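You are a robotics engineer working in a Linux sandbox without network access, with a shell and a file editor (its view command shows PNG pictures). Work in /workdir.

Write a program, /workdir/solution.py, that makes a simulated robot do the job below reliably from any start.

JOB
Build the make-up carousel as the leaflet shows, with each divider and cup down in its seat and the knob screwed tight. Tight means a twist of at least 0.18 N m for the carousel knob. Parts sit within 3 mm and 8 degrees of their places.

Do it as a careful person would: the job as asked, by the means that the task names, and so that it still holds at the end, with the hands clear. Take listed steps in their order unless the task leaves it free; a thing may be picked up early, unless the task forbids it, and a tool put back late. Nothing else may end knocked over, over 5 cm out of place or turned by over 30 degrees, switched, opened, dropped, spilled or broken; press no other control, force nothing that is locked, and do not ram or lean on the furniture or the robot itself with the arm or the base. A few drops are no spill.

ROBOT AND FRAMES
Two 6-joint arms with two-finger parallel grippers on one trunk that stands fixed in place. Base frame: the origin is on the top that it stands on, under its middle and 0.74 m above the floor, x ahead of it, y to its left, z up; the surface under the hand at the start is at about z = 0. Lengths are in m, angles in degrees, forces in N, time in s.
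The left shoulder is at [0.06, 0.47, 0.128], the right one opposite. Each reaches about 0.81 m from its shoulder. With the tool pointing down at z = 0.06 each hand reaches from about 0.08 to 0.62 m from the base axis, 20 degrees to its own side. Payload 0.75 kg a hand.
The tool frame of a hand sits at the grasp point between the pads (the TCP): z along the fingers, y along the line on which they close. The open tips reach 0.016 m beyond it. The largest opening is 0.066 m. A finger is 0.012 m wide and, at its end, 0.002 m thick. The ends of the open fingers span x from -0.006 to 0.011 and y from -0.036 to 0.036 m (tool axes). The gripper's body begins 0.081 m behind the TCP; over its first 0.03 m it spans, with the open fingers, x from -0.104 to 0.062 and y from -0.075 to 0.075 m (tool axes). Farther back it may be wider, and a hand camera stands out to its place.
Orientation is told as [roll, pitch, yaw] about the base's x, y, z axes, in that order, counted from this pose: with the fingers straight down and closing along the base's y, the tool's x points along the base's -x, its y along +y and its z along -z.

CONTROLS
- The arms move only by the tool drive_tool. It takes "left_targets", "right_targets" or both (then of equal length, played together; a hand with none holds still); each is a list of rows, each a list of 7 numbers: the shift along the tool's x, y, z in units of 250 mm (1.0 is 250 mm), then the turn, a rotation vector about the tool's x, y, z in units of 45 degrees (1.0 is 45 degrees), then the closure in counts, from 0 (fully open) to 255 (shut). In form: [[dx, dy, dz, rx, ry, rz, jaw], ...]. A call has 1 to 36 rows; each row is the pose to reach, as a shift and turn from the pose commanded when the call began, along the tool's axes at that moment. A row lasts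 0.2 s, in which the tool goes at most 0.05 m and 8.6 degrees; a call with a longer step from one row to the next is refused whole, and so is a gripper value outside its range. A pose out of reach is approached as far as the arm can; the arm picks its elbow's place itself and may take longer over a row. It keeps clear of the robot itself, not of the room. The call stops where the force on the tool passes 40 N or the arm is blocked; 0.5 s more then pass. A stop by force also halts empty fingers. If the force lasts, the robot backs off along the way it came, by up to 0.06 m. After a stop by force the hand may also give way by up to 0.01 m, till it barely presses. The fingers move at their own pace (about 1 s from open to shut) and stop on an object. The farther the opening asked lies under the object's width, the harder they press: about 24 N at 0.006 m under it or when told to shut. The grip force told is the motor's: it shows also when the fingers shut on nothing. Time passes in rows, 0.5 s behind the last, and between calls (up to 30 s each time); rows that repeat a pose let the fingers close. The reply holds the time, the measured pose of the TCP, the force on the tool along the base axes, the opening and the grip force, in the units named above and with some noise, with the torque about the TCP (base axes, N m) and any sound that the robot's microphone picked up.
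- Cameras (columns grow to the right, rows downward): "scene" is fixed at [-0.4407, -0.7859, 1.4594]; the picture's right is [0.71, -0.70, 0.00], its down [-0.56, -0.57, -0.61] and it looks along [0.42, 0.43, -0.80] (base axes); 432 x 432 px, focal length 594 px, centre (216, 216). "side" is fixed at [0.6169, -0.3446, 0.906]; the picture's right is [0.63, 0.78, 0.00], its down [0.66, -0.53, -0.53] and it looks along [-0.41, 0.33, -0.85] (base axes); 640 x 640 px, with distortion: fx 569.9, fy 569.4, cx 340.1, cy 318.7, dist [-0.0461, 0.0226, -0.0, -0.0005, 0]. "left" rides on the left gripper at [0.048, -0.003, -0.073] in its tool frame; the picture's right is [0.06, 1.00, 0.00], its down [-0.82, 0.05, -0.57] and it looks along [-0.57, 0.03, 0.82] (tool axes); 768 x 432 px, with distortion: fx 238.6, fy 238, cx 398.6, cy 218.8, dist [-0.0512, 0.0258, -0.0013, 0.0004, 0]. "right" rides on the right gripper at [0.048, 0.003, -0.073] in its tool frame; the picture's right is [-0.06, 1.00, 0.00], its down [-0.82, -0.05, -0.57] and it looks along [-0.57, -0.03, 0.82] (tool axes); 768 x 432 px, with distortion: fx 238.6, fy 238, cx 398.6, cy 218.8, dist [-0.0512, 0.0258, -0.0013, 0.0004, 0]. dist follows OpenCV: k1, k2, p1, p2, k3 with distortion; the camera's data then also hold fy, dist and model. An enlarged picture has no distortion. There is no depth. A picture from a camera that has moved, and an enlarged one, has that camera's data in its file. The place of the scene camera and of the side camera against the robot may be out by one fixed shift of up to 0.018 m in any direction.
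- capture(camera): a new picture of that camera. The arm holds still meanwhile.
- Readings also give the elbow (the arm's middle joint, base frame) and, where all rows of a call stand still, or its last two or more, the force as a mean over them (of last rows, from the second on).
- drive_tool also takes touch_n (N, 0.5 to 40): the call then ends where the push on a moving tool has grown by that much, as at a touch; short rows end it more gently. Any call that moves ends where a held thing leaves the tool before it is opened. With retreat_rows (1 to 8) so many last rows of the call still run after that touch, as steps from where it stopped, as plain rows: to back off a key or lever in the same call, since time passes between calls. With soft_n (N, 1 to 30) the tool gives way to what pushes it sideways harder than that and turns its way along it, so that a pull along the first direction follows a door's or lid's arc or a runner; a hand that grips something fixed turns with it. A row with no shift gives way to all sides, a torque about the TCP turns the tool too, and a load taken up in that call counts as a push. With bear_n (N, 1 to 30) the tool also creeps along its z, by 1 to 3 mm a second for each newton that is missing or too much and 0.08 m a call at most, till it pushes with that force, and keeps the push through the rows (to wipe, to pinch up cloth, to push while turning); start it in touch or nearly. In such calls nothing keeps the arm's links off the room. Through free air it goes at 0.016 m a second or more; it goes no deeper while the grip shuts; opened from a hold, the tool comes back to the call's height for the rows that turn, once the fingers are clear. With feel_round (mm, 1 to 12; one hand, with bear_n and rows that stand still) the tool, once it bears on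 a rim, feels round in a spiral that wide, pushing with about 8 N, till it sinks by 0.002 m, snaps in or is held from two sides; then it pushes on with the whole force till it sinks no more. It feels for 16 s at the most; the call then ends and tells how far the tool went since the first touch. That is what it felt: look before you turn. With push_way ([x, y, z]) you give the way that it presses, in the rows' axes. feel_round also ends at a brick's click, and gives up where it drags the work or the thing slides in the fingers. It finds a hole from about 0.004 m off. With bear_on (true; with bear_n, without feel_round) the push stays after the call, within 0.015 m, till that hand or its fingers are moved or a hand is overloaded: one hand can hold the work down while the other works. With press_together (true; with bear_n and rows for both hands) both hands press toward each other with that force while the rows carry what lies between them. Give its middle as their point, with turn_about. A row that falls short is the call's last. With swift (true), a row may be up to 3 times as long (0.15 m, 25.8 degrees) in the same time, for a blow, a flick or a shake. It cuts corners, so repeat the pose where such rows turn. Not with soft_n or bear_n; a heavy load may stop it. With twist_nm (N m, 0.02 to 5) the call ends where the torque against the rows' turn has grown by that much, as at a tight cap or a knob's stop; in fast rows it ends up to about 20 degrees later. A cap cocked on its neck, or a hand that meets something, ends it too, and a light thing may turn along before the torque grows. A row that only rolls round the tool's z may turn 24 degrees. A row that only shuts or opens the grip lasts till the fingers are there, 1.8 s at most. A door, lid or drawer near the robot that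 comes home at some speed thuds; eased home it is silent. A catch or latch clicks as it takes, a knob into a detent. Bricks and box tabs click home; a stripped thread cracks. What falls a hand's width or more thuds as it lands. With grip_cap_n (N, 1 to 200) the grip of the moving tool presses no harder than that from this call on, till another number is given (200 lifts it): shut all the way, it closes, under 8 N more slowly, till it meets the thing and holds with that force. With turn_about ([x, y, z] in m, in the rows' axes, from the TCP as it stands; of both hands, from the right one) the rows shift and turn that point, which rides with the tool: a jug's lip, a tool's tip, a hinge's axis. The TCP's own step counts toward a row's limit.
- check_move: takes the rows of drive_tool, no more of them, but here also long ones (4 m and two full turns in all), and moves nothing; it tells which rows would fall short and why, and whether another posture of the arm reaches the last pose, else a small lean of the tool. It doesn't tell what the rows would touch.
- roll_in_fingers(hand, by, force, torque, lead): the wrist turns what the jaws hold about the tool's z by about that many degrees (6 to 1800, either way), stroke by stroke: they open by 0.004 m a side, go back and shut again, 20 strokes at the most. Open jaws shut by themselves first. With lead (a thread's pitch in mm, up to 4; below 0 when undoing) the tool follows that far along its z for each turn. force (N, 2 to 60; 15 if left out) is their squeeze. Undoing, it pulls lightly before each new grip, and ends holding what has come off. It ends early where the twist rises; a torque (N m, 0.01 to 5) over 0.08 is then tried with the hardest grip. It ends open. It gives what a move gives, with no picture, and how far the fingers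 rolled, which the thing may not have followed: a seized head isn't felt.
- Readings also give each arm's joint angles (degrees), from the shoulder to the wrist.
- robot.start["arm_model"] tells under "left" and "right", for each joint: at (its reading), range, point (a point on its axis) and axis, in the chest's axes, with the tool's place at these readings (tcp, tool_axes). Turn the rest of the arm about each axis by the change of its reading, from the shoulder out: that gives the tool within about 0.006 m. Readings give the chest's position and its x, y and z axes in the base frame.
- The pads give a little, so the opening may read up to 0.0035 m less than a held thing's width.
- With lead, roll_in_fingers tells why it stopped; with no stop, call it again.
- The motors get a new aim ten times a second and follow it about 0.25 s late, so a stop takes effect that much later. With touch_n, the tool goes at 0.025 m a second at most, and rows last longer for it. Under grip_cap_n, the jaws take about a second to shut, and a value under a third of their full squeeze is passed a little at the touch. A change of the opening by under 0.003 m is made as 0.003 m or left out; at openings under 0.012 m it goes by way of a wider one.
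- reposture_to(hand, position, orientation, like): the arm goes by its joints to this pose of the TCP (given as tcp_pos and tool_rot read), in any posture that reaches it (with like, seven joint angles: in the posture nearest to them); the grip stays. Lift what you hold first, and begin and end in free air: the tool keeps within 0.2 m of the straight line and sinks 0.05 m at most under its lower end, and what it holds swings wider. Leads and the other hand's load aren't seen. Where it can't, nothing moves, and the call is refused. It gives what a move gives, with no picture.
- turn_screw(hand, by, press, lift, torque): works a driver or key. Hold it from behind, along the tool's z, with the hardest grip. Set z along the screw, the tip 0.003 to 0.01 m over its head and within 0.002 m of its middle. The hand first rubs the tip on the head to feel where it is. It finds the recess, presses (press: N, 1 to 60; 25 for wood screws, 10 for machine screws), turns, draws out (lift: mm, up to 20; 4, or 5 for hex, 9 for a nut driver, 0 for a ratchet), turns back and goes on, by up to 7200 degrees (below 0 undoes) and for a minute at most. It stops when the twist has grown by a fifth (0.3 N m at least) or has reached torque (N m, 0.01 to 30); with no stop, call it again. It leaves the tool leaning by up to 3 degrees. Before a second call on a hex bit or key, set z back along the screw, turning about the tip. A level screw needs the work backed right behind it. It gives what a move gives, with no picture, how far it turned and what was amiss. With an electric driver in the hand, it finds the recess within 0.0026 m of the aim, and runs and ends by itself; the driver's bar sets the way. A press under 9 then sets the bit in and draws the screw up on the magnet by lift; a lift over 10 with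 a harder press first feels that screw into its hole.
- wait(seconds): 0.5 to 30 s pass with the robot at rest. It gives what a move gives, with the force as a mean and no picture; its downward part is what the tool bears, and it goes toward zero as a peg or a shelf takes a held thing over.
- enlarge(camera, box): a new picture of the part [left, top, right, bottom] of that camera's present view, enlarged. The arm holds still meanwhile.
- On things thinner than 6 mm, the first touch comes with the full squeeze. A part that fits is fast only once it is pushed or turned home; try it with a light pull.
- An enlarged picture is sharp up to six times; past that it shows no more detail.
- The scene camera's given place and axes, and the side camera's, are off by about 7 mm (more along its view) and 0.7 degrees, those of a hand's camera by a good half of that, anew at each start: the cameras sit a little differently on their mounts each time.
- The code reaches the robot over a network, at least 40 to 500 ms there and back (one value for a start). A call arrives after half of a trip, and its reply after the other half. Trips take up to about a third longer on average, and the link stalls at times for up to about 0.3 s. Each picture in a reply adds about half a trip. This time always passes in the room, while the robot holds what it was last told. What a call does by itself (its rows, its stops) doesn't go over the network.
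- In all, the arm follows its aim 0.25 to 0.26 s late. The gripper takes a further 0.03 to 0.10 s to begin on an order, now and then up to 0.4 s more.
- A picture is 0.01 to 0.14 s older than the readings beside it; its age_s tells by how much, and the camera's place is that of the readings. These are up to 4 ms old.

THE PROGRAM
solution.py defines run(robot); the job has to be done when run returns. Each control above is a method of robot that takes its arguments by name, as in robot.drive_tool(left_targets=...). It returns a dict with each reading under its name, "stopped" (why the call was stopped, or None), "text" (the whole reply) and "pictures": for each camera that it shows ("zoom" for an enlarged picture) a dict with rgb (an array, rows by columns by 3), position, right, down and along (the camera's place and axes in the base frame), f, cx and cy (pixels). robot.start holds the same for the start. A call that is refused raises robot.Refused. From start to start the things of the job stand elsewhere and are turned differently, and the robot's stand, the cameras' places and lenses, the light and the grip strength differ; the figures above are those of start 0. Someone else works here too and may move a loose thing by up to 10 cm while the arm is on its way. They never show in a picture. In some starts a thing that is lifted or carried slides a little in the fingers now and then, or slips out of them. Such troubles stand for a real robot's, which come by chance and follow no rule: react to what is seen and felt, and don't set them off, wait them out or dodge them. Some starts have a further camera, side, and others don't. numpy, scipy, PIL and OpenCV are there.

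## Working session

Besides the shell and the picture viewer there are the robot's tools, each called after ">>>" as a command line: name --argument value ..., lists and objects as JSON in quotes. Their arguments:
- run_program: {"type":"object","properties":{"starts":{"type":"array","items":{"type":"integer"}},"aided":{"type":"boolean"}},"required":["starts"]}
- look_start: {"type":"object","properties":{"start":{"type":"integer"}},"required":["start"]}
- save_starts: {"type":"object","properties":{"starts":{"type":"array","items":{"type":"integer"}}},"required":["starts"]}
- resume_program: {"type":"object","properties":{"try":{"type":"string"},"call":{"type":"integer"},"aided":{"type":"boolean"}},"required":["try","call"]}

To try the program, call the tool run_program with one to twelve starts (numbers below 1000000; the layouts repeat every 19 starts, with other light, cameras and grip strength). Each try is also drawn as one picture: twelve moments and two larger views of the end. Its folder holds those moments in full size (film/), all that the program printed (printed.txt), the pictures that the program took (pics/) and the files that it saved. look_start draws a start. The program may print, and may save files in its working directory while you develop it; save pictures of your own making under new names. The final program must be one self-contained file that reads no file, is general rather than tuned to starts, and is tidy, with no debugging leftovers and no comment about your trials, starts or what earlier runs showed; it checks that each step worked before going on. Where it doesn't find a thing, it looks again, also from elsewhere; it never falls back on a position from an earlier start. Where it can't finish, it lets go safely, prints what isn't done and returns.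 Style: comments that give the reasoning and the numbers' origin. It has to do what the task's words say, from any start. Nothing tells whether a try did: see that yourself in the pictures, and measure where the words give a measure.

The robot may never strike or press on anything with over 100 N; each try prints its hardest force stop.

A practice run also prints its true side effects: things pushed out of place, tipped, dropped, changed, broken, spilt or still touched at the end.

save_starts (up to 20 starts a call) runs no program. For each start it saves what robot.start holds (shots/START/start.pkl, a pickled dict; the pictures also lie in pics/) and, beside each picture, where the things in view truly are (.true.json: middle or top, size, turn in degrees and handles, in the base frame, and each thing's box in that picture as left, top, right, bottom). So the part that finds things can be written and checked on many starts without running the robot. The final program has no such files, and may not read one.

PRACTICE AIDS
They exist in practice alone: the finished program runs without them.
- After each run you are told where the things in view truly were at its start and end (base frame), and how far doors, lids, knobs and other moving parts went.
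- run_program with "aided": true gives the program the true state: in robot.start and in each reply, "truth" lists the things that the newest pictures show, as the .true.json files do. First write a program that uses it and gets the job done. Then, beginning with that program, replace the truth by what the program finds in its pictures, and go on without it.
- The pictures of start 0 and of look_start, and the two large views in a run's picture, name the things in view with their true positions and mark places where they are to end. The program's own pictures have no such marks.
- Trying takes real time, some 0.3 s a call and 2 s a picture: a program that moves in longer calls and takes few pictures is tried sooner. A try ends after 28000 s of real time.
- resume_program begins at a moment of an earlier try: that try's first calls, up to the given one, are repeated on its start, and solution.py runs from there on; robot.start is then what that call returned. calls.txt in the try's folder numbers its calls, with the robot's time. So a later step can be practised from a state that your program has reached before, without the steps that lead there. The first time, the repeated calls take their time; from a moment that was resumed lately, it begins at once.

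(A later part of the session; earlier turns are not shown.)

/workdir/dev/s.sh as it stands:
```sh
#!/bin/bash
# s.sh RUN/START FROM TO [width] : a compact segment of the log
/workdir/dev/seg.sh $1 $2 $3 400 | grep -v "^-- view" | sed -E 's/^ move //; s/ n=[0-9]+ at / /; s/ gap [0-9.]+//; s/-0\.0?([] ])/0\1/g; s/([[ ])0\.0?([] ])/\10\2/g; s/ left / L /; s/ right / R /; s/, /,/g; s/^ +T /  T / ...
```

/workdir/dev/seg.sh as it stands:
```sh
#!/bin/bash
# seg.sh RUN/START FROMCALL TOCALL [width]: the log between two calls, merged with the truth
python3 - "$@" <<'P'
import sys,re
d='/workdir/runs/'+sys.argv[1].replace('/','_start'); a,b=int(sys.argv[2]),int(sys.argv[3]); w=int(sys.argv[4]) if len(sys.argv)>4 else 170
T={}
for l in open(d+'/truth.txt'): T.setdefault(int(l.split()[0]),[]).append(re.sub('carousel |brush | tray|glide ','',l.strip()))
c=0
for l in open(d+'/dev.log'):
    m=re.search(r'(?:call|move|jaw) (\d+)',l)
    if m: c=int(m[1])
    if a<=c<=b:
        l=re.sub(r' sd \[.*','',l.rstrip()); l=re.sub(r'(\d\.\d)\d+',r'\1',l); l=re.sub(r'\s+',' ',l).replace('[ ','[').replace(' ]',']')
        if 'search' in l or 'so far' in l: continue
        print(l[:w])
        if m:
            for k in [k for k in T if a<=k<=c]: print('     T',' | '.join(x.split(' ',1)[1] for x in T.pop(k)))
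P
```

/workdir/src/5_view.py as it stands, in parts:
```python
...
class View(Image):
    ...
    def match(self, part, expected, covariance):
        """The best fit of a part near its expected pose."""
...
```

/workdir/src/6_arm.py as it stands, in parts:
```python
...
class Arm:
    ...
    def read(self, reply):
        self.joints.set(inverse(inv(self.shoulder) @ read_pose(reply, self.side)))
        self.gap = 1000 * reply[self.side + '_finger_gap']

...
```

```bash
cd /workdir; dev/s.sh 040/66 791 905 150 | head -230
```

```text
 match turntable 0.7 n=134 d [0.1 0 0 0.1 0 0.1]
 match cup tray 0.7 n=617 d [0.2 -0.4 -0.2 -0.1 0 0]
 match cup tray 0.7 n=616 d [0 0. 0 0 0 -0.9]
 CHECK miss [-0.1 -0.2 0 0.1 0 0.0]
== mount sleeve call 791
== fetch sleeve R [157. -186. 11.] t70 q [58. 21. 111. 18. 60. 52.]
792 L [299.2 339. 261.9] err [-0.7 0.5 1.8] F [0.9,0.1,-3.2]
 jaw 793 R 34 -> 34.4 grip 0
795 R [186.7 -186.9 67.1] err [1.5 1.4 2.7] F [0.2,1.1,2.7]
 match sleeve 0.5 n=69 d [-0.8 -0.5 0.3 0 0 0]
 match sleeve 0.7 n=108 d [0.3 -0.6 0.8 0.4 -3.8 -0.7]
 match sleeve 0.7 n=109 d [0 0.2 0 0 0 1.5]
797 R [183.3 -185.9 60.1] err [1.1 1.9 2.4] F [1.1,-0.4,3.5]
798 R [180.3 -187.2 52.1] err [0.9 0.7 1.4] F [0.6,0.6,2.4]
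799 R [177.7 -188.3 45.1] err [1.2 -0.3 1.4] F [0.7,1.0,2.4]
 match sleeve 0.6 n=60 d [0.3 -0.1 0 0.1 0 0.0]
 match sleeve 0.6 n=97 d [1 0.6 1 -0.4 -6.6 5.3]
 match sleeve 0.7 n=123 d [0.3 0 0.2 0.1 -1.4 -0.1]
801 R [175.4 -187. 41.7] err [-0.1 0.8 0.5] F [-0.4,-0.9,1.9]
802 R [174.8 -186.5 39.2] err [0 1.3 0.7] F [0.6,0.9,2.6]
803 R [173.9 -187.3 36.4] err [0 0.5 0.5] F [0.7,1.2,3.2]
804 R [173. -187. 34.1] err [0 0.7 0.8] F [1.0,0.8,3.2]
805 R [171.7 -188.2 30.8] err [-0.3 -0.4 0.1] F [1.1,0.1,4.0]
806 R [171.4 -187.5 28.3] err [0.2 0.1 0.2] F [0.4,0.1,3.4]
807 R [170.3 -188.1 25.8] err [0 -0.4 0.3] F [0.4,1.5,1.9]
808 R [169.2 -187.6 23.1] err [-0.1 0 0.2] F [1.4,0.7,2.6]
 match sleeve 0.6 n=63 d [0.5 -0.1 -0.1 0 0.1 0]
 match sleeve 0.8 n=105 d [-1.8 0 -0.7 0.2 4.7 0]
 match sleeve 0.8 n=105 d [0 0 0 0 0. 0]
 SURPRISE sleeve
810 R [169.3 -187.5 22.2] err [-0.1 0.2 0] F [-2.3,-3.3,0.1]
 jaw 811 R 0 -> 20.8 grip 31.7
  T sleeve [156,-188,11] t90 y85
812 R [168.4 -188.3 66.4] err [-0.9 -0.6 -0.7] F [0.6,0.0,-3.8]
  T sleeve [155,-189,55] t90 y85
 match sleeve 0.6 n=60 d [-1.5 0.2 0.4 0.4 0.7 -0.1]
 match sleeve 0.6 n=65 d [-2.8 0.2 0 0.6 3.1 -0.2]
 match sleeve 0.7 n=101 d [-0.9 -0.1 -0.2 -0.5 1.8 0.1]
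== insert sleeve in hand [-0.3 0 -0.9 0 4.7 0]
815 R [312.5 32. 216.] err [-1.4 1.9 -3.1] F [0.9,0.7,2.4] miss [-1.5 1.8 78.8 0 0.1 0]
  T sleeve [302,-112,174] t145 y78
  T sleeve [323,31,209] t172 y90
816 L [236.2 180.1 248.7] err [-0.9 -1 -1.6] F [2.5,-3.9,3.1]
  T sleeve [323,31,206] t172 y90
 match turntable 0.5 n=63 d [0.1 0 0.4 0 0.1 1.4]
 match turntable 0.6 n=63 d [-1.8 2.8 -0.1 1.2 3 3.0]
 match turntable 0.7 n=66 d [-1.1 4.2 -0.4 1.9 3.4 -0.7]
 match turntable 0.6 n=66 d [0 0 0 0 0.1 -1.7]
 match sleeve 0.8 n=101 d [0 0 0 -0.1 0 0.0]
 match turntable 0.7 n=341 d [-0.1 -0.1 0 0.2 -0.2 -1.2]
 match sleeve 0.4 n=65 d [1.3 0.1 1.6 0 -0.1 0]
 match sleeve 0.7 n=59 d [4.1 0.3 1.3 -0.1 -8.3 0]
 match sleeve 0.7 n=59 d [0 0 0 -0.1 -0.2 0]
 CHECK miss [-0.8 -0.2 79.1 -0.8 0 0.1]
819 R [313. 31.6 212.8] err [-1.7 1.7 -1.2] F [-0.3,-0.3,1.8] miss [-1.7 1.6 75.7 -0.1 0 -0.1]
  T sleeve [324,31,206] t172 y90
820 R [313.4 31.8 212.3] err [-1.3 1.9 -1.7] F [-1.2,3.5,2.4] miss [-1.3 1.9 75.2 -0.1 0 0]
  T sleeve [324,31,205] t172 y90
821 R [314.1 30.5 209.6] err [-0.6 0.6 -4.4] F [-0.5,4.5,0.7] miss [-0.6 0.4 72.5 -0.4 0.1 0]
  T sleeve [325,30,203] t172 y90
822 R [314.2 30.8 204.8] err [-0.5 0.9 -6.5] F [0.7,8.2,0.2] miss [-0.6 0.6 67.7 -0.7 0.2 0.3]
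  T sleeve [325,30,198] t172 y91
823 R [314.9 29.7 205.7] err [0.2 -0.2 -3.] F [-1.6,-5.5,-1.7] miss [0.2 -0.4 68.6 -0.5 0 0]
  T sleeve [326,29,199] t172 y90
824 R [315. 29.6 205.9] err [0.3 -0.3 -0.1] F [-0.9,2.5,-1.1] miss [0.3 -0.2 68.8 0 0 0]
 match turntable 0.5 n=63 d [0 0 0 0.1 0 -0.1]
 match turntable 0.6 n=69 d [0.1 0.9 -0.7 0.7 2.8 8.4]
 match turntable 0.6 n=72 d [-2.2 0.5 0 0.7 3.7 3.6]
 match turntable 0.5 n=69 d [-0.1 0.7 0 0.1 -0.1 0.4]
 match sleeve 0.7 n=101 d [0 0 0 0 0 0]
 match turntable 0.7 n=349 d [0 0 -0.1 0.1 0 0]
 match turntable 0.7 n=348 d [-0.1 0.1 -1.1 0 0 1.0]
 match sleeve 0.4 n=66 d [1.3 0 1.8 0 -0.2 0]
 match sleeve 0.7 n=61 d [3.7 0.5 1.8 0 -8.2 0.2]
 match sleeve 0.7 n=61 d [-0.1 0.2 0.1 -0.1 -0.1 0.1]
 CHECK miss [2.2 -1.6 71.6 -0.1 0 0]
827 R [315.1 29.6 206.] err [0.4 0 0.0] F [1.4,1.7,-1.2] miss [0.5 0.1 69 0.2 0 0]
828 R [315.1 29.7 206.] err [0.5 0.1 3.2] F [0.8,2.1,1.9] miss [0.5 0.4 69 0.6 -0.1 -0.1]
829 R [314.7 29.6 203.4] err [0.1 0 3.9] F [-0.7,0.6,2.4] miss [0.2 0.4 66.4 0.9 -0.1 -0.1]
  T sleeve [326,29,197] t171 y90
830 R [314.8 29.1 199.5] err [0.2 -0.5 3.2] F [-0.2,0.4,2.1] miss [0.2 -0.3 62.5 0.1 0 0]
  T sleeve [325,28,193] t172 y90
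831 R [314.3 28.9 195.7] err [-0.2 -0.7 2.7] F [0.3,1.9,3.5] miss [-0.1 -0.6 58.7 0.1 -0.2 0]
  T sleeve [325,28,189] t171 y90
 match turntable 0.5 n=69 d [-0.1 -0.1 -0.2 0 0 0.4]
 match turntable 0.6 n=78 d [-1.5 0.1 -0.5 0 0.1 3.1]
 match turntable 0.6 n=77 d [-0.7 0.3 0 0.1 0.2 0.5]
 match turntable 0.6 n=69 d [0 0.1 -0.6 -0.2 0.2 0.3]
 match sleeve 0.8 n=98 d [0 0 0 -0.1 -0.1 0]
  T sleeve [325,28,189] t171 y91
 match turntable 0.7 n=310 d [0.1 -0.2 0 0 0 -3.0]
 match turntable 0.7 n=309 d [0 0 0 0 0 -1.0]
 match sleeve 0.4 n=70 d [1.6 0 1.3 0 -0.2 0]
 match sleeve 0.7 n=65 d [3.5 0.6 1.5 0 -8 0.2]
 match sleeve 0.7 n=65 d [-0.1 0.3 0.1 0 -0.2 0.1]
 CHECK miss [1.9 -2.3 61.7 0.1 -0.3 0]
834 R [314.2 29.2 195.9] err [-0.2 -0.4 2.8] F [0.0,-7.9,3.0] miss [0 -0.4 58.9 0 -0.4 0]
835 R [312.3 30.3 187.5] err [-2.1 0.3 -3.6] F [0.1,-9.6,-0.6] miss [-2.2 0.2 50.4 -0.6 0.2 -0.1]
  T sleeve [323,29,180] t172 y90
836 R [313. 31.3 188.5] err [-2.9 1.6 -3.0] F [-1.8,-8.4,-0.6] miss [-1.5 1.2 51.4 -0.6 0.2 0]
  T sleeve [324,30,181] t172 y91
837 R [313.9 31.5 188.6] err [-3.1 2.8 -2.9] F [-0.5,7.0,0.1] miss [-0.6 1.6 51.5 -0.4 0.3 0]
  T turntable [323,30,98] t0 y-90 | divider [323,-18,57] t0 y90
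838 R [313.6 30. 185.] err [-3.8 2.5 -6.5] F [-0.5,9.2,-1.3] miss [-0.8 0 47.9 -0.6 0.1 0]
  T divider [323,79,57] t0 y-90 | sleeve [324,29,178] t172 y91 | cup [323,30,99] t0 y-90
839 R [313.7 30. 185.] err [-3.7 2.2 -4.7] F [-0.6,1.0,-0.1] miss [-0.7 0 47.9 -0.7 0.1 0.1]
840 R [313.6 30.2 184.8] err [-3.9 2.2 -3.0] F [-0.4,-0.9,1.5] miss [-0.8 0.1 47.7 -0.7 0.1 0.1]
841 R [313.6 30.2 184.6] err [-3.9 2 -1.4] F [-1.1,0.2,2.4] miss [-0.8 0 47.5 -0.9 0.1 0.1]
842 R [313.7 30.5 183.6] err [-3.8 2.2 -0.5] F [-1.1,-3.4,1.1] miss [-0.7 0.4 46.5 -1. 0.1 0.3]
  T sleeve [324,29,176] t172 y91
843 R [313.8 31. 183.2] err [-3.7 2.5 0.8] F [-2.1,-9.0,4.1] miss [-0.5 0.7 46.1 -1.1 0 0.0]
  T divider [323,79,57] t1 y-90 | divider [323,-18,57] t1 y90 | sleeve [325,30,176] t172 y91
844 R [314.1 31.3 183.2] err [-3.5 2.6 2.6] F [-1.1,-5.6,5.7] miss [-0.2 1 46.1 -1.1 0 0]
  T turntable [323,30,98] t1 y-90 | divider [372,31,57] t1 y-180 | cup [323,30,99] t1 y-90 | sleeve [323,31,72] t1 y90
845 R [314.2 31.4 183.2] err [-3.4 2.5 4.5] F [-0.7,-2.2,5.4] miss [0 1.1 46.2 -1.1 -0.1 0]
  T turntable [323,31,98] t1 y-90
846 R [314.2 31.6 183.2] err [-3.4 2.5 6.3] F [-1.4,-3.5,6.2] miss [0 1.3 46.2 -1.2 -0.2 0.1]
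  T divider [274,30,58] t1 y1 | sleeve [325,30,176] t171 y91
847 R [314.1 32.1 183.1] err [-3.5 2.8 8.1] F [-0.8,-3.4,6.5] miss [0 1.7 46.1 -1.2 -0.4 0.1]
  T divider [275,30,58] t1 y1 | divider [323,-18,58] t1 y90 | sleeve [325,31,176] t171 y91
848 R [314.1 32.3 183.2] err [0 0.2 0.1] F [0.7,1.3,0.6] miss [0 2.1 46.2 -1 -0.5 0.1]
  T divider [274,30,58] t1 y0 | cup [323,31,99] t1 y-90
  T divider [372,31,57] t1 y180
 match turntable 0.7 n=48 d [-0.1 0 -0.1 -0.3 -0.1 0]
 match turntable 0.7 n=62 d [-0.1 -0.6 0 -0.1 -0.2 0.8]
 match sleeve 0.8 n=100 d [0 0 0 -0.1 0.1 0]
 match turntable 0.7 n=293 d [0.3 -0.3 0.3 -0.3 0.5 -0.1]
 match turntable 0.7 n=290 d [-0.1 0 -0.7 -0.2 -0.1 0.9]
 match sleeve 0.4 n=75 d [1.1 -0.2 1.6 0.1 -0.2 0]
 match sleeve 0.7 n=72 d [3.1 0.6 1.9 0 -8 0]
 match sleeve 0.7 n=71 d [-0.1 0.2 0.1 -0.1 -0.1 0]
 CHECK miss [0.4 -0.2 49. -0.7 -0.8 0.3]
851 R [313.3 32.2 188.5] err [-0.9 0.1 -6.7] F [-0.2,0.1,-3.2] miss [-1.9 1 51.4 -1.6 -0.8 0]
  T sleeve [324,31,182] t171 y90
 match turntable 0.5 n=62 d [-0.3 -0.3 0.1 0.1 -0.1 2.0]
 match turntable 0.6 n=63 d [-4.5 0 0.4 0.3 1.7 2.0]
 match turntable 0.6 n=62 d [-1.5 -0.3 -0.1 -0.2 0.3 0]
 match turntable 0.5 n=59 d [-0.4 0.4 -0.8 -0.1 -0.6 4.3]
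 match sleeve 0.7 n=95 d [0 -0.1 0 -0.4 0 0]
 match turntable 0.7 n=298 d [0.1 0 0.1 0.1 -0.3 -1.9]
 match turntable 0.7 n=298 d [-0.1 0.1 -0.9 0 0 0.9]
 match sleeve 0.4 n=75 d [1.4 -0.2 1.7 0.2 -0.3 -0.1]
 match sleeve 0.7 n=71 d [3.1 0.7 2.2 0.1 -8.3 0]
 match sleeve 0.7 n=71 d [-0.1 0.3 0.1 -0.1 -0.1 0]
 CHECK miss [0.3 -0.2 54.6 -1.9 -0.6 0.1]
854 R [312.8 33.1 187.6] err [-2.1 3.3 -5.4] F [1.3,11.6,-2.1] miss [-2 3.1 50.5 -0.5 0 0]
  T sleeve [323,32,180] t172 y90
 match turntable 0.6 n=60 d [-0.2 0 0.1 0 -0.1 1.6]
 match turntable 0.6 n=62 d [-0.7 0.6 4.3 0.1 -1 4.2]
 match turntable 0.6 n=62 d [-0.6 0.6 0 0.2 0 0.4]
 match turntable 0.5 n=46 d [-0.4 -0.3 1 -0.4 -0.4 2.4]
 match sleeve 0.7 n=94 d [0.1 0 0 0.1 0 0]
  T sleeve [323,32,181] t172 y90
 match turntable 0.7 n=296 d [0.1 0.1 0.1 0 -0.1 -1.2]
 match turntable 0.7 n=296 d [-0.1 0.1 -0.9 0 0 0.9]
 match sleeve 0.4 n=64 d [-0.1 -0.1 0.2 0 0 0]
 match sleeve 0.7 n=68 d [3.3 0.2 1.8 0 -8 0]
 match sleeve 0.7 n=67 d [0 0.1 0 0 -0.1 0.1]
 CHECK miss [-0.2 1.5 53.3 -0.4 0 0]
857 R [312.4 30.9 188.4] err [-1.9 1.2 -4.6] F [-0.2,4.6,-2.8] miss [-1.9 1.2 51.3 -0.1 0 0.1]
  T sleeve [323,30,181] t172 y91
858 R [312.4 30.9 188.6] err [-2. 1.2 -4.4] F [0.1,5.0,-3.9] miss [-2 1 51.5 -0.4 0 0.1]
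859 R [312.7 30.2 192.5] err [-1.7 0.6 -0.5] F [0.4,8.1,-3.4] miss [-1.7 0.6 55.4 0 0 0.2]
  T sleeve [323,29,185] t172 y91
860 R [314.4 29.7 193.5] err [-1.1 0.8 0.4] F [0.3,11.8,-1.9] miss [0 0.2 56.4 0.1 0 0.2]
  T divider [275,30,57] t0 y0 | divider [323,-19,57] t1 y90 | sleeve [325,29,186] t172 y91
861 R [314.3 29.5 193.6] err [-1.1 1.1 0.5] F [0.5,11.8,-1.8] miss [-0.1 0.1 56.5 0.2 0.1 0.3]
862 R [314.7 29.1 193.8] err [-0.7 0.4 2.5] F [-1.0,-4.8,-0.7] miss [0.3 -0.3 56.7 0.2 0 0.1]
  T divider [275,30,58] t0 y0 | sleeve [325,28,187] t172 y91
863 R [314.6 28.7 193.5] err [-0.9 -0.1 4.1] F [-0.9,-8.6,-0.1] miss [0.1 -0.7 56.4 0.2 0.1 0]
  T sleeve [325,28,186] t172 y90
864 R [314.6 28.8 193.3] err [-0.9 -0.2 5.7] F [-0.6,-3.1,1.0] miss [0.1 -0.6 56.2 0.2 0.1 0]
865 R [314.5 29.1 192.9] err [-1.1 -0.1 7.2] F [-1.6,-2.1,1.0] miss [0 -0.3 55.8 0.3 0.1 0]
  T divider [372,30,57] t1 y180 | divider [275,30,58] t1 y0 | sleeve [323,30,72] t1 y90
866 R [314.7 29.7 191.5] err [-1 0.2 7.6] F [-1.0,-2.7,1.0] miss [0.2 0.1 54.4 0 0 0.1]
  T sleeve [325,28,184] t172 y90
867 R [314.5 29.9 189.4] err [-1.1 0.1 7.4] F [-2.0,-3.1,1.6] miss [0 0.2 52.3 -0.1 0.2 0.1]
  T sleeve [325,29,182] t172 y90
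868 R [315. 30.1 185.1] err [-0.6 0.2 4.9] F [-0.2,-8.0,0.5] miss [0.5 0.1 47.9 -0.7 0.2 0]
  T sleeve [325,29,178] t172 y90
869 R [314.8 30.5 183.5] err [-0.9 0.4 5.2] F [-1.8,-9.5,-0.1] miss [0.3 0.4 46.3 -0.9 0.3 0]
  T sleeve [325,29,176] t172 y90
870 R [315. 30.9 183.5] err [-0.8 0.6 7.0] F [-0.5,-4.3,1.3] miss [0.5 0.8 46.4 -0.9 0.2 0]
  T sleeve [325,30,176] t172 y90
871 R [315.2 31.1 183.6] err [-0.5 0.7 8.9] F [-0.5,-4.0,2.5] miss [0.8 1.1 46.5 -0.8 0 0]
  T divider [372,30,56] t1 y180 | sleeve [326,30,176] t172 y90
872 R [314.9 31.4 183.6] err [-0.3 0.3 0] F [-0.4,-6.7,-0.6] miss [0.5 1.4 46.5 -0.8 0 0]
 match turntable 0.7 n=62 d [-0.1 0.2 0 0 0 2.0]
 match turntable 0.7 n=62 d [0 0.2 0 0 0 0.7]
 match sleeve 0.8 n=101 d [0 0 0 -0.1 0 0.0]
  T sleeve [325,31,176] t172 y90
 match turntable 0.7 n=285 d [-0.1 -0.4 0.1 -0.1 0.5 -1.8]
 match turntable 0.7 n=282 d [-0.1 0.1 -0.9 0 0 0.8]
 match sleeve 0.4 n=71 d [0.9 0 1 0.1 -0.2 -0.2]
 match sleeve 0.7 n=66 d [2 0.9 1.8 0.3 -7.4 -0.3]
 match sleeve 0.7 n=67 d [-0.2 0.4 0.2 0 -0.1 -0.1]
 CHECK miss [1.2 -0.1 49.1 -0.8 -0.4 0]
875 R [314.4 31.7 187.6] err [-0.8 0.5 -8.0] F [0.1,0.5,-4.4] miss [-0.8 1.2 50.4 -1.5 -0.1 -0.3]
  T sleeve [325,31,180] t172 y90
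 match turntable 0.6 n=61 d [0 0 0.1 0.1 0 1.6]
 match turntable 0.6 n=62 d [-3.8 -0.1 0.4 0 1.9 1.8]
 match turntable 0.6 n=62 d [0.5 -0.3 0 -0.1 -0.6 -0.1]
 match turntable 0.5 n=49 d [-0.1 -0.2 0 -0.3 0 0.9]
 match sleeve 0.8 n=95 d [0 0 0 0 0 0]
  T sleeve [325,31,181] t172 y90
 match turntable 0.7 n=296 d [0.1 0 0 0 -0.1 -1.6]
 match turntable 0.7 n=296 d [0 0 -1 -0.1 0 -1.0]
 match sleeve 0.4 n=72 d [1.4 0 1.3 0.1 -0.2 -0.1]
 match sleeve 0.7 n=67 d [2.5 0.6 2.1 0.1 -8 0.1]
 match sleeve 0.7 n=67 d [-0.1 0.2 0.1 0 -0.1 0.1]
 CHECK miss [0.8 -0.1 53.2 -1.6 0 -0.1]
878 R [313.8 30.9 187.3] err [-1.2 1.5 -5.9] F [0.8,12.0,-2.6] miss [-1.4 1.4 50 -0.1 0.3 0]
  T sleeve [324,30,180] t172 y90
 match turntable 0.6 n=60 d [-0.2 0 0.1 0 -0.1 1.9]
 match turntable 0.7 n=62 d [-1.3 -0.5 3.5 -0.4 -0.3 2.3]
 match turntable 0.7 n=62 d [-0.6 0.3 0 0.1 0.2 -0.1]
 match turntable 0.6 n=59 d [-0.3 0 0.7 0 -0.3 1.1]
 match sleeve 0.8 n=95 d [0 0 0 0 0 0]
 match turntable 0.7 n=290 d [0 0 0 0 -0.2 -1.8]
 match turntable 0.7 n=289 d [-0.1 0 -0.9 0 0 0.9]
 match sleeve 0.4 n=72 d [1.3 -0.1 1.4 0.1 -0.2 -0.1]
 match sleeve 0.7 n=68 d [3 0 1.7 0 -8.2 0.3]
 match sleeve 0.7 n=68 d [0 0 0 0 -0.1 0.2]
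 CHECK miss [0.5 -0.1 52.6 -0.1 0.5 0]
881 R [313.6 30.2 189.1] err [-0.6 0.9 -4.0] F [0.5,6.1,-1.5] miss [-0.6 0.8 51.8 0 0 -0.1]
  T sleeve [324,29,182] t172 y90
882 R [313.6 30.2 189.5] err [-1 1.5 -3.6] F [1.0,8.2,-2.4] miss [-0.6 0.8 52.3 0 0 -0.1]
883 R [313.5 30.2 190.3] err [-1.5 2.3 -2.9] F [1.4,9.3,-2.4] miss [-0.6 0.8 53.1 0 0 0]
  T sleeve [324,29,183] t172 y90
884 R [313.5 30. 190.2] err [-2 2.8 -3.] F [1.8,11.7,-1.8] miss [-0.6 0.6 53 0 0 0]
```

```bash
cd /workdir; cat dev/tail.py; sed -n 1270,1300p runs/040_start66/dev.log
```

```text
# ======================= development only =======================
import pickle as _pk, os as _os, time as _time, sys as _sys
np.set_printoptions(precision=2, suppress=True, linewidth=200)
_S = dict(n=0, view=None, notes=[], t0=_time.process_time())
def _log(*a):
    with open('dev.log', 'a') as f: print(*a, file=f)
def _flush():
    v = _S['view']
    if v is None: return
    im = v.raw[:, :, ::-1].copy()
    for shape, T, col, txt, S in _S['notes']:
        if len(S):
            U = v.project(apply(T, S[:, 0]))
            for u in U: cv2.circle(im, tuple(np.round(np.clip(u, -999, 1999) * 16).astype(int)), 12, col, -1, cv2.LINE_AA, 4)
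            cv2.putText(im, txt, tuple(np.clip(U.min(0), 12, 700).astype(int).tolist()), 0, 0.45, col, 1, cv2.LINE_AA)
    cv2.putText(im, f"{_S['n']} {v.arm.side}", (3, 425), 0, 0.6, (255, 255, 255), 2)
    _os.makedirs('v', exist_ok=True); cv2.imwrite(f"v/{_S['n']:03d}.jpg", im, [1, 88]); _S['view'] = None
def _wrap(cls, name):
    def deco(f):
        orig = getattr(cls, name); setattr(cls, name, lambda *a, **k: f(orig, *a, **k))
    return deco
@_wrap(View, '__init__')
def _(o, self, arm, picture):
    _flush(); o(self, arm, picture); self.raw = picture['rgb']; _S.update(n=_S['n'] + 1, view=self, notes=[]); _S['scene'] = arm.scene
    if 'calls' in _S: _snap(f"{_S['n']:03d}")
    _log(f"-- view {_S['n']} {arm.side} f={self.f:.0f} call {_S.get('calls')} cpu {_time.process_time() - _S['t0']:.0f}")
@_wrap(View, 'match')
def _(o, self, part, expected, cov):
    score, T = o(self, part, expected, cov)
    if score is not None:
        S = self.visible(part.shape, T, part)
        _S['notes'].append((part.shape, T, (0, 255, 0) if score >= GOOD_FIT else (0, 0, 255), f'{part.kind} {score:.2f}', S))
        _log(f'   match {part.kind} {score:.2f} n={len(S)} d', to_vector(inv(expected) @ T) / spread(1, 1, 1, 1), 'sd', np.sqrt(np.diag(cov)) / spread(1, 1, 1, 1))
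    return score, T
@_wrap(View, 'search')
def _(o, self, kind):
    r = o(self, kind); shape = SHAPES[kind]; done = []
    for k, (sc, T) in enumerate(r):
        W = self.camera.place() @ T; m = apply(W, shape.middle)
        if sc < (0.5 if k else 0.4) or any(norm(m - d) < 12 for d in done): continue
        done.append(m)
        _S['notes'].append((shape, T, (255, 255, 0) if sc >= GOOD_FIT + .05 else (255, 0, 255), f'{kind}? {sc:.2f}', self.visible(shape, T)))
        _log(f'   search {kind} {sc:.2f}', m.round(), f'lean {lean(W) / DEG:.0f} cov {self.coverage(shape, T):.2f} col {self.colour_share(shape, T):.2f}')
    return r
@_wrap(Part, 'lose')
def _(o, self):
    _log('   LOSE', self.kind, self.middle().round()); o(self)
@_wrap(Scene, 'update')
def _(o, self, camera, part, *a, **k):
    r = o(self, camera, part, *a, **k)
    if not r: _log('   SURPRISE', part.kind)
    return r
import io as _io, zlib as _zl
def _dumps(obj):
    class P(_pk.Pickler):
        def persistent_id(s, o):
            if isinstance(o, Shape): return ('shape', next(k for k, v in SHAPES.items() if v is o))
            if o is _S.get('robot'): return ('robot', 0)
            if isinstance(o, type) and globals().get(o.__name__) is o and o.__module__ == Shape.__module__: return ('class', o.__name__)
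            if isinstance(o, np.ndarray) and o.ndim == 3 and o.dtype == np.uint8: return ('none', 0)
    b = _io.BytesIO(); P(b).dump(obj); return _zl.compress(b.getvalue(), 1)
def _loads(data, robot=None):
    class U(_pk.Unpickler):
        def persistent_load(s, p): return {'shape': lambda: SHAPES[p[1]], 'robot': lambda: robot, 'class': lambda: globals()[p[1]], 'none': lambda: None}[p[0]]()
    return U(_io.BytesIO(_zl.decompress(data))).load()
def _snap(name):
    _os.makedirs('s', exist_ok=True); open(f's/{name}.pkl', 'wb').write(_dumps((_S['calls'], _S['bench'])))
@_wrap(Bench, '__init__')
def _(o, self, robot):
    _S['bench'] = self; _S['robot'] = robot; o(self, robot)
def _things(r):
    t = r.get('truth') or []
    if isinstance(t, dict): t = t.get('things') or [x for v in t.values() for x in (v.get('things', []) if isinstance(v, dict) else v if isinstance(v, list) else [])]
    if 'truth' in r and 'shown' not in _S: _S['shown'] = 1; _log('TRUTH', str(r['truth'])[:300])
    return [x for x in t if isinstance(x, dict) and 'centre' in x]
class _Rec:
    def __init__(s, robot): s.r = robot; s.start = robot.start; s.Refused = robot.Refused; s.f = open('rec.txt', 'w'); s.t = open('truth.txt', 'w'); _S['calls'] = 0
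    def __getattr__(s, name):
        def call(**k):
            r = getattr(s.r, name)(**k); _S['calls'] += 1; _S['last'] = r
            if name != 'enlarge': print(repr((_S['calls'], name, {x: v for x, v in k.items() if 'targets' not in x}, {x: v for x, v in r.items() if x not in ('pictures', 'text', 'truth') and 'chest' not in x and 'elbow' not in x})), file=s.f, flush=True)
            for t in _things(r):
                key = (t['name'], tuple(t['centre']), t.get('tilt'), t.get('yaw'))
                if key not in _S.setdefault('seen', set()):
                    _S['seen'].add(key); print(_S['calls'], t['name'], (1000 * np.array(t['centre'])).round().astype(int).tolist(), 'tilt', t.get('tilt'), 'yaw', t.get('yaw'), file=s.t, flush=True)
            if r.get('stopped'): _log('   STOPPED', _S['calls'], r['stopped'])
            odd = [x for x in r if x not in s.start and x not in ('stopped', 'text', 'pictures', 'truth') and 'mean' not in x and 'joints allow' not in x and 'cy of its own' not in x and 'so far' not in x]
            if odd: _log('   NOTE', _S['calls'], {x: r[x] for x in odd})
            return r
        return call
def _state():
    sc = _S.get('scene')
    if not sc: return
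    for a in sc.arms: _log(a.side, 'off', a.joints.offsets / DEG, 'mount', to_vector(inv(a.mount) @ a.camera.T) / spread(1, 1, 1, 1), 'sd', np.sqrt(np.diag(sc.covariance)[a.camera.slots])[:3], 'base', to_vector(inv(a.shoulder) @ a.base.T) / spread(1, 1, 1, 1))
    for p in sc.parts: _log('PART', p.kind, *(() if not p.is_known() else (p.middle(), f'lean {lean(p.place()) / DEG:.1f} yaw {bearing(p.place()[:, 0]) / DEG:.0f}')))
def _resume(robot):
    """The snapshot, among those embedded as _SNAPS, whose arms stand as robot.start says."""
    import base64
    options = [_loads(base64.b64decode(d), robot) for d in _SNAPS]
    calls, job = min(options, key=lambda o: sum(norm(a.q - inverse(inv(a.shoulder) @ read_pose(robot.start, a.side))) for a in o[1].scene.arms))
    _S.update(calls=calls, bench=job, robot=robot, scene=job.scene)
    for a in job.scene.arms: a.read(robot.start)
    return job
_run = run
def run(robot):
    import traceback
    open('dev.log', 'w').close()
    try: _run(_Rec(robot))
    except Exception: _log(traceback.format_exc())
    finally: _flush(); _state(); _log(f"cpu {_time.process_time() - _S['t0']:.0f}")
def _rel():
    c = _S.get('ins')
    if not c: return ''
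    part, seat, like = c
    return f"miss {to_vector(inv(seat.place()) @ part.place() @ inv(like)) / spread(1, 1, 1, 1)}" if part.T is not None else ''
@_wrap(Arm, 'follow')
def _(o, self, path, *a, **k):
    try: return o(self, path, *a, **k)
    finally:
        e = self.tool.place()[:3, 3] - self.pose_at(path[-1])[:3, 3]
        _log(f"   move {_S['calls']} {self.side} n={len(path)} at {self.tool.place()[:3, 3].round(1)} err {e} F {self.reply[self.side + '_force']} gap {self.gap:.1f}", _rel() if self.held else '')
@_wrap(Arm, 'open_to')
def _(o, self, gap):
    o(self, gap); _log(f"   jaw {_S['calls']} {self.side} {gap:.1f} -> {self.gap:.1f} grip {self.reply[self.side + '_gripper_force']}")
@_wrap(Fitter, 'insert')
def _(o, self, arm, part, seat, like):
    _S['ins'] = part, seat, like; _log('== insert', part.kind, 'in hand', to_vector(part.T @ _S['hold']) / spread(1, 1, 1, 1)); return o(self, arm, part, seat, like)
@_wrap(Fitter, 'check')
def _(o, self, *a):
    r = o(self, *a); _log('   CHECK', _rel()); return r
@_wrap(Fitter, 'fetch')
def _(o, self, arm, part, hold, *a):
    _S['ins'] = None; _S['hold'] = hold; T = part.place() @ hold
    _log('== fetch', part.kind, arm.side, part.middle().round(), f'tilt {180 - lean(hold) / DEG:.0f} q', (arm.solve(T) / DEG).round()); return o(self, arm, part, hold, *a)
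@_wrap(Fitter, 'mount')
def _(o, self, kind, *a):
    _snap(f"m{_S['calls']}"); _log('== mount', kind, 'call', _S['calls']); return o(self, kind, *a)
@_wrap(Fitter, 'spin')
def _(o, self, h, a):
    _S['ins'] = None; _snap(f"m{_S['calls']}"); _log('== spin', h.kind, round(a / DEG), 'call', _S['calls']); return o(self, h, a)
@_wrap(Job, 'build')
def _(o, self):
    o(self); _snap(f"m{_S['calls']}"); _log('== built call', _S['calls'])
@_wrap(Job, 'stroke')
def _(o, self, arm, *a):
    r = o(self, arm, *a); _log('== stroke', _S['calls'], r, a[-1], f'q {(arm.q / DEG).round()}', self.knob.seat.miss(self.knob)[0]); return r
@_wrap(Job, 'fasten')
def _(o, self):
    _S['ins'] = None; _snap(f"m{_S['calls']}"); _log('== fasten call', _S['calls']); return o(self)
@_wrap(Trouble, '__init__')
def _(o, self, *a): _log('!! TROUBLE', *a); o(self, *a)
@_wrap(Arm, 'drive')
def _(o, self, aims, **k):
    q0 = self.q; qa = [inverse(inv(self.shoulder) @ T) for T in [self.command] + aims]; r = o(self, aims, **k)
    with open('arm.txt', 'a') as f:
        print(repr((_S['calls'], self.side, self.reply['time'], self.held and self.held.kind, (q0 / DEG).round(3).tolist(), (np.array(qa) / DEG).round(3).tolist(), (self.q / DEG).round(3).tolist(), self.reply[self.side + '_force'], self.reply[self.side + '_moment'])), file=f)
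    return r
@_wrap(Fitter, 'set_down')
def _(o, self, arm):
    _S['ins'] = None; _log('== set down call', _S['calls']); return o(self, arm)
   match turntable 0.51 n=63 d [ 0.18  0.06  0.46 -0.04  0.1   1.46] sd [0.79 0.78 0.54 0.4  0.38 2.03]
   match turntable 0.60 n=63 d [-1.8   2.83 -0.11  1.26  3.09  3.05] sd [5.06 5.06 5.03 5.02 5.01 5.4 ]
   match turntable 0.70 n=66 d [-1.18  4.2  -0.4   1.9   3.49 -0.7 ] sd [5.06 5.06 5.03 5.02 5.01 5.4 ]
   match turntable 0.68 n=66 d [ 0.01  0.02 -0.03  0.05  0.18 -1.77] sd [1.27 1.27 1.14 1.08 1.07 2.26]
   match sleeve 0.86 n=101 d [-0.06 -0.03 -0.   -0.11  0.05  0.01] sd [0.81 0.45 0.48 0.46 0.74 0.58]
-- view 180 left f=428 call 818 cpu 93
   match turntable 0.76 n=341 d [-0.17 -0.13 -0.01  0.21 -0.29 -1.29] sd [0.74 0.71 0.56 0.38 0.38 1.33]
   match sleeve 0.45 n=65 d [ 1.34  0.12  1.67 -0.03 -0.19  0.03] sd [0.8  0.59 0.58 0.43 0.52 0.59]
   match sleeve 0.74 n=59 d [ 4.14  0.3   1.31 -0.1  -8.34  0.07] sd [6.14 1.53 5.19 1.32 7.02 1.38]
   match sleeve 0.73 n=59 d [-0.02  0.08  0.05 -0.14 -0.21 -0.02] sd [6.14 1.53 5.19 1.32 7.02 1.38]
   CHECK miss [-0.85 -0.26 79.19 -0.86  0.04  0.13]
   move 819 right n=1 at [313.   31.6 212.8] err [-1.72  1.79 -1.24] F [-0.3, -0.3, 1.8] gap 20.8 miss [-1.75  1.68 75.74 -0.17  0.07 -0.11]
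   move 820 right n=1 at [313.4  31.8 212.3] err [-1.32  1.97 -1.74] F [-1.2, 3.5, 2.4] gap 20.8 miss [-1.34  1.9  75.25 -0.12  0.06 -0.02]
   move 821 right n=1 at [314.1  30.5 209.6] err [-0.64  0.68 -4.44] F [-0.5, 4.5, 0.7] gap 20.8 miss [-0.68  0.42 72.54 -0.47  0.11 -0.09]
   move 822 right n=1 at [314.2  30.8 204.8] err [-0.53  0.94 -6.55] F [0.7, 8.2, 0.2] gap 20.8 miss [-0.63  0.64 67.74 -0.71  0.24  0.31]
   move 823 right n=1 at [314.9  29.7 205.7] err [ 0.21 -0.2  -3.  ] F [-1.6, -5.5, -1.7] gap 20.8 miss [ 0.25 -0.47 68.68 -0.56 -0.08  0.07]
   move 824 right n=1 at [315.   29.6 205.9] err [ 0.31 -0.3  -0.13] F [-0.9, 2.5, -1.1] gap 20.8 miss [ 0.34 -0.28 68.88  0.06 -0.08 -0.02]
-- view 181 right f=234 call 825 cpu 93
   match turntable 0.56 n=63 d [-0.07 -0.06  0.05  0.12 -0.02 -0.1 ] sd [0.81 0.78 0.54 0.4  0.39 2.03]
   match turntable 0.61 n=69 d [ 0.14  0.94 -0.79  0.7   2.89  8.43] sd [5.07 5.06 5.03 5.02 5.02 5.4 ]
   match turntable 0.62 n=72 d [-2.2   0.53 -0.07  0.77  3.71  3.61] sd [5.07 5.06 5.03 5.02 5.02 5.4 ]
   match turntable 0.58 n=69 d [-0.13  0.72  0.07  0.19 -0.11  0.41] sd [1.29 1.27 1.13 1.08 1.08 2.27]
   match sleeve 0.77 n=101 d [ 0.01 -0.01  0.02 -0.07  0.   -0.  ] sd [0.73 0.44 0.48 0.45 0.76 0.59]
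-- view 182 left f=437 call 826 cpu 94
   match turntable 0.76 n=349 d [-0.02  0.02 -0.11  0.15 -0.01  0.04] sd [0.6  0.61 0.47 0.38 0.38 1.38]
   match turntable 0.76 n=348 d [-0.13  0.15 -1.14  0.01 -0.    1.04] sd [1.17 1.17 1.11 1.07 1.07 1.71]
   match sleeve 0.43 n=66 d [ 1.38 -0.02  1.87  0.05 -0.23 -0.01] sd [0.76 0.57 0.57 0.42 0.53 0.6 ]
   match sleeve 0.70 n=61 d [ 3.71  0.55  1.88  0.   -8.22  0.27] sd [6.14 1.52 5.19 1.32 7.02 1.38]
   match sleeve 0.71 n=61 d [-0.1   0.24  0.12 -0.11 -0.17  0.1 ] sd [6.14 1.52 5.19 1.32 7.02 1.38]
   CHECK miss [ 2.23 -1.68 71.65 -0.1  -0.08 -0.01]
   move 827 right n=1 at [315.1  29.6 206. ] err [0.49 0.02 0.01] F [1.4, 1.7, -1.2] gap 20.8 miss [ 0.5   0.14 69.01  0.26 -0.03 -0.08]
```

```bash
cd /workdir; cat > dev/wide.py <<'E'
import re,glob,sys,collections
for f in sorted(sum((glob.glob(f'runs/{r}_*/dev.log') for r in sys.argv[1:]),[])):
    L=open(f).read().split('\n'); side=None; hand=None; kind=None; inins=False; out=collections.OrderedDict(); call=0; ins=0
    for i,l in enumerate(L):
        m=re.match(r'-- view (\d+) (\w+) f=\d+ call (\d+)',l)
        if m: view,side,call=m[1],m[2],int(m[3])
        m=re.match(r'== fetch (.*) (left|right) ',l)
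        if m: kind,hand=m[1],m[2]; inins=False
        if l.startswith('== insert'): inins=True; ins=call
        if l.startswith('   jaw') and hand and hand in l: inins=False
        ms=[re.match(r'   match (.*) ([\d.]+) n=(\d+) d (\[.*?\]) sd (\[.*\])',x) for x in L[i:i+3]]
        if inins and side!=hand and all(ms) and all(m[1]==kind for m in ms) and not L[i-1].startswith('   match '+kind):
            s=[float(m[2]) for m in ms]; k=1 if s[1]>=s[2] else 2; w=s[k]; n=int(ms[k][3])
            acc=w>max(s[0],0.68)+0.05+3/(n+1)
            if w>s[0]+0.12 and w>0.58:
                out.setdefault((ins,kind),[]).append((view,s[0],w,n,'ACC' if acc else '',ms[1][4]))
    for k,v in out.items():
        best=max(v,key=lambda x:x[2]-x[1])
        print(f[5:17],k,len(v),'acc',sum(x[4]=='ACC' for x in v),best[0],best[1],best[2],best[3],re.sub(r'\s+',' ',best[5]))
E
python3 dev/wide.py 037 039 040 036 035 | cut -c1-170
```

```text
037_start49/ (440, 'divider') 1 acc 0 109 0.66 0.8 34 [-0.56 1.39 -2.29 1.16 2.18 0.66]
037_start49/ (575, 'divider') 1 acc 0 135 0.0 0.7 20 [-0.16 -0.22 0.3 -0.08 -0.42 -0.15]
037_start51/ (304, 'divider') 1 acc 1 77 0.6 0.82 76 [ 2.69 1.8 -8.93 0.77 1.17 1.39]
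037_start51/ (410, 'divider') 1 acc 1 95 0.64 0.86 77 [ 0.87 1.16 -9.34 0.72 2.88 0.91]
039_start54/ (641, 'divider') 1 acc 1 148 0.49 0.84 80 [ 4.65 -0.55 -6.01 1.02 3.49 0.79]
040_start65/ (496, 'divider') 1 acc 1 118 0.4 0.85 51 [-4.07 0.13 -7.86 0.25 -1.49 -0.38]
040_start66/ (813, 'sleeve') 14 acc 0 206 0.41 0.74 70 [ 2.44 -0.13 2.24 0. -8.04 -0.01]
040_start66/ (934, 'sleeve') 15 acc 0 223 0.47 0.72 128 [ 3.44 0.29 2.88 0.05 -7.54 0.03]
040_start66/ (1056, 'sleeve') 13 acc 0 248 0.49 0.73 128 [ 3.58 0.3 3.01 0.17 -7.46 0.05]
040_start66/ (1191, 'sleeve') 14 acc 0 267 0.47 0.77 58 [ 2.61 0.24 1.89 -0.11 -7.46 0.44]
040_start66/ (1311, 'sleeve') 14 acc 1 300 0.51 0.71 123 [ 3.56 0.36 0.85 0.36 -6.86 0.11]
040_start68/ (400, 'divider') 1 acc 0 104 0.64 0.77 35 [-1.07 0.91 0.56 0.87 0.13 0.03]
```

```bash
cd /workdir; ls runs | cut -c1-3 | sort -u | tr '\n' ' '; python3 dev/wide.py 020 021 022 023 024 025 026 027 028 029 030 031 032 033 034 038 | cut -c1-170
```

```text
002 003 004 005 006 007 008 009 010 011 012 013 014 015 016 017 018 019 020 021 022 023 024 025 026 027 028 029 030 031 032 033 034 035 036 037 038 039 040 032_start40/ (577, 'divider') 1 acc 1 138 0.52 0.85 61 [-0.29 -3. 4.15 -2.89 3.86 0.26]
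```

```bash
cd /workdir; sed -i 's/w>s\[0\]+0.12 and w>0.58/w>max(s[0],0.55)+0.03+3\/(n+1)/' dev/wide.py; python3 dev/wide.py 0{20..40} | cut -c1-170; ls runs/020_start21 runs/030*/ | head -40
```

```text
032_start40/ (577, 'divider') 1 acc 1 138 0.52 0.85 61 [-0.29 -3. 4.15 -2.89 3.86 0.26]
037_start49/ (440, 'divider') 1 acc 0 109 0.66 0.8 34 [-0.56 1.39 -2.29 1.16 2.18 0.66]
037_start51/ (304, 'divider') 1 acc 1 77 0.6 0.82 76 [ 2.69 1.8 -8.93 0.77 1.17 1.39]
037_start51/ (410, 'divider') 1 acc 1 95 0.64 0.86 77 [ 0.87 1.16 -9.34 0.72 2.88 0.91]
037_start54/ (1394, 'divider') 2 acc 1 443 0.66 0.78 74 [-0.64 -2.32 4.6 0.86 1.19 0.21]
039_start54/ (641, 'divider') 1 acc 1 148 0.49 0.84 80 [ 4.65 -0.55 -6.01 1.02 3.49 0.79]
040_start65/ (496, 'divider') 1 acc 1 118 0.4 0.85 51 [-4.07 0.13 -7.86 0.25 -1.49 -0.38]
040_start66/ (813, 'sleeve') 14 acc 0 206 0.41 0.74 70 [ 2.44 -0.13 2.24 0. -8.04 -0.01]
040_start66/ (934, 'sleeve') 15 acc 0 223 0.47 0.72 128 [ 3.44 0.29 2.88 0.05 -7.54 0.03]
040_start66/ (1056, 'sleeve') 13 acc 0 248 0.49 0.73 128 [ 3.58 0.3 3.01 0.17 -7.46 0.05]
040_start66/ (1191, 'sleeve') 14 acc 0 267 0.47 0.77 58 [ 2.61 0.24 1.89 -0.11 -7.46 0.44]
040_start66/ (1311, 'sleeve') 14 acc 1 300 0.51 0.71 123 [ 3.56 0.36 0.85 0.36 -6.86 0.11]
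040_start68/ (400, 'divider') 1 acc 0 104 0.64 0.77 35 [-1.07 0.91 0.56 0.87 0.13 0.03]
runs/020_start21:
arm.txt
calls.txt
dev.log
film
film.png
pics
printed.txt
rec.txt
s
solution.py
v

runs/030_start30/:
arm.txt
calls.txt
dev.log
film
film.png
pics
printed.txt
rec.txt
s
solution.py
truth.txt
v

runs/030_start34/:
arm.txt
calls.txt
dev.log
film
film.png
pics
printed.txt
rec.txt
s
solution.py
truth.txt
v
```

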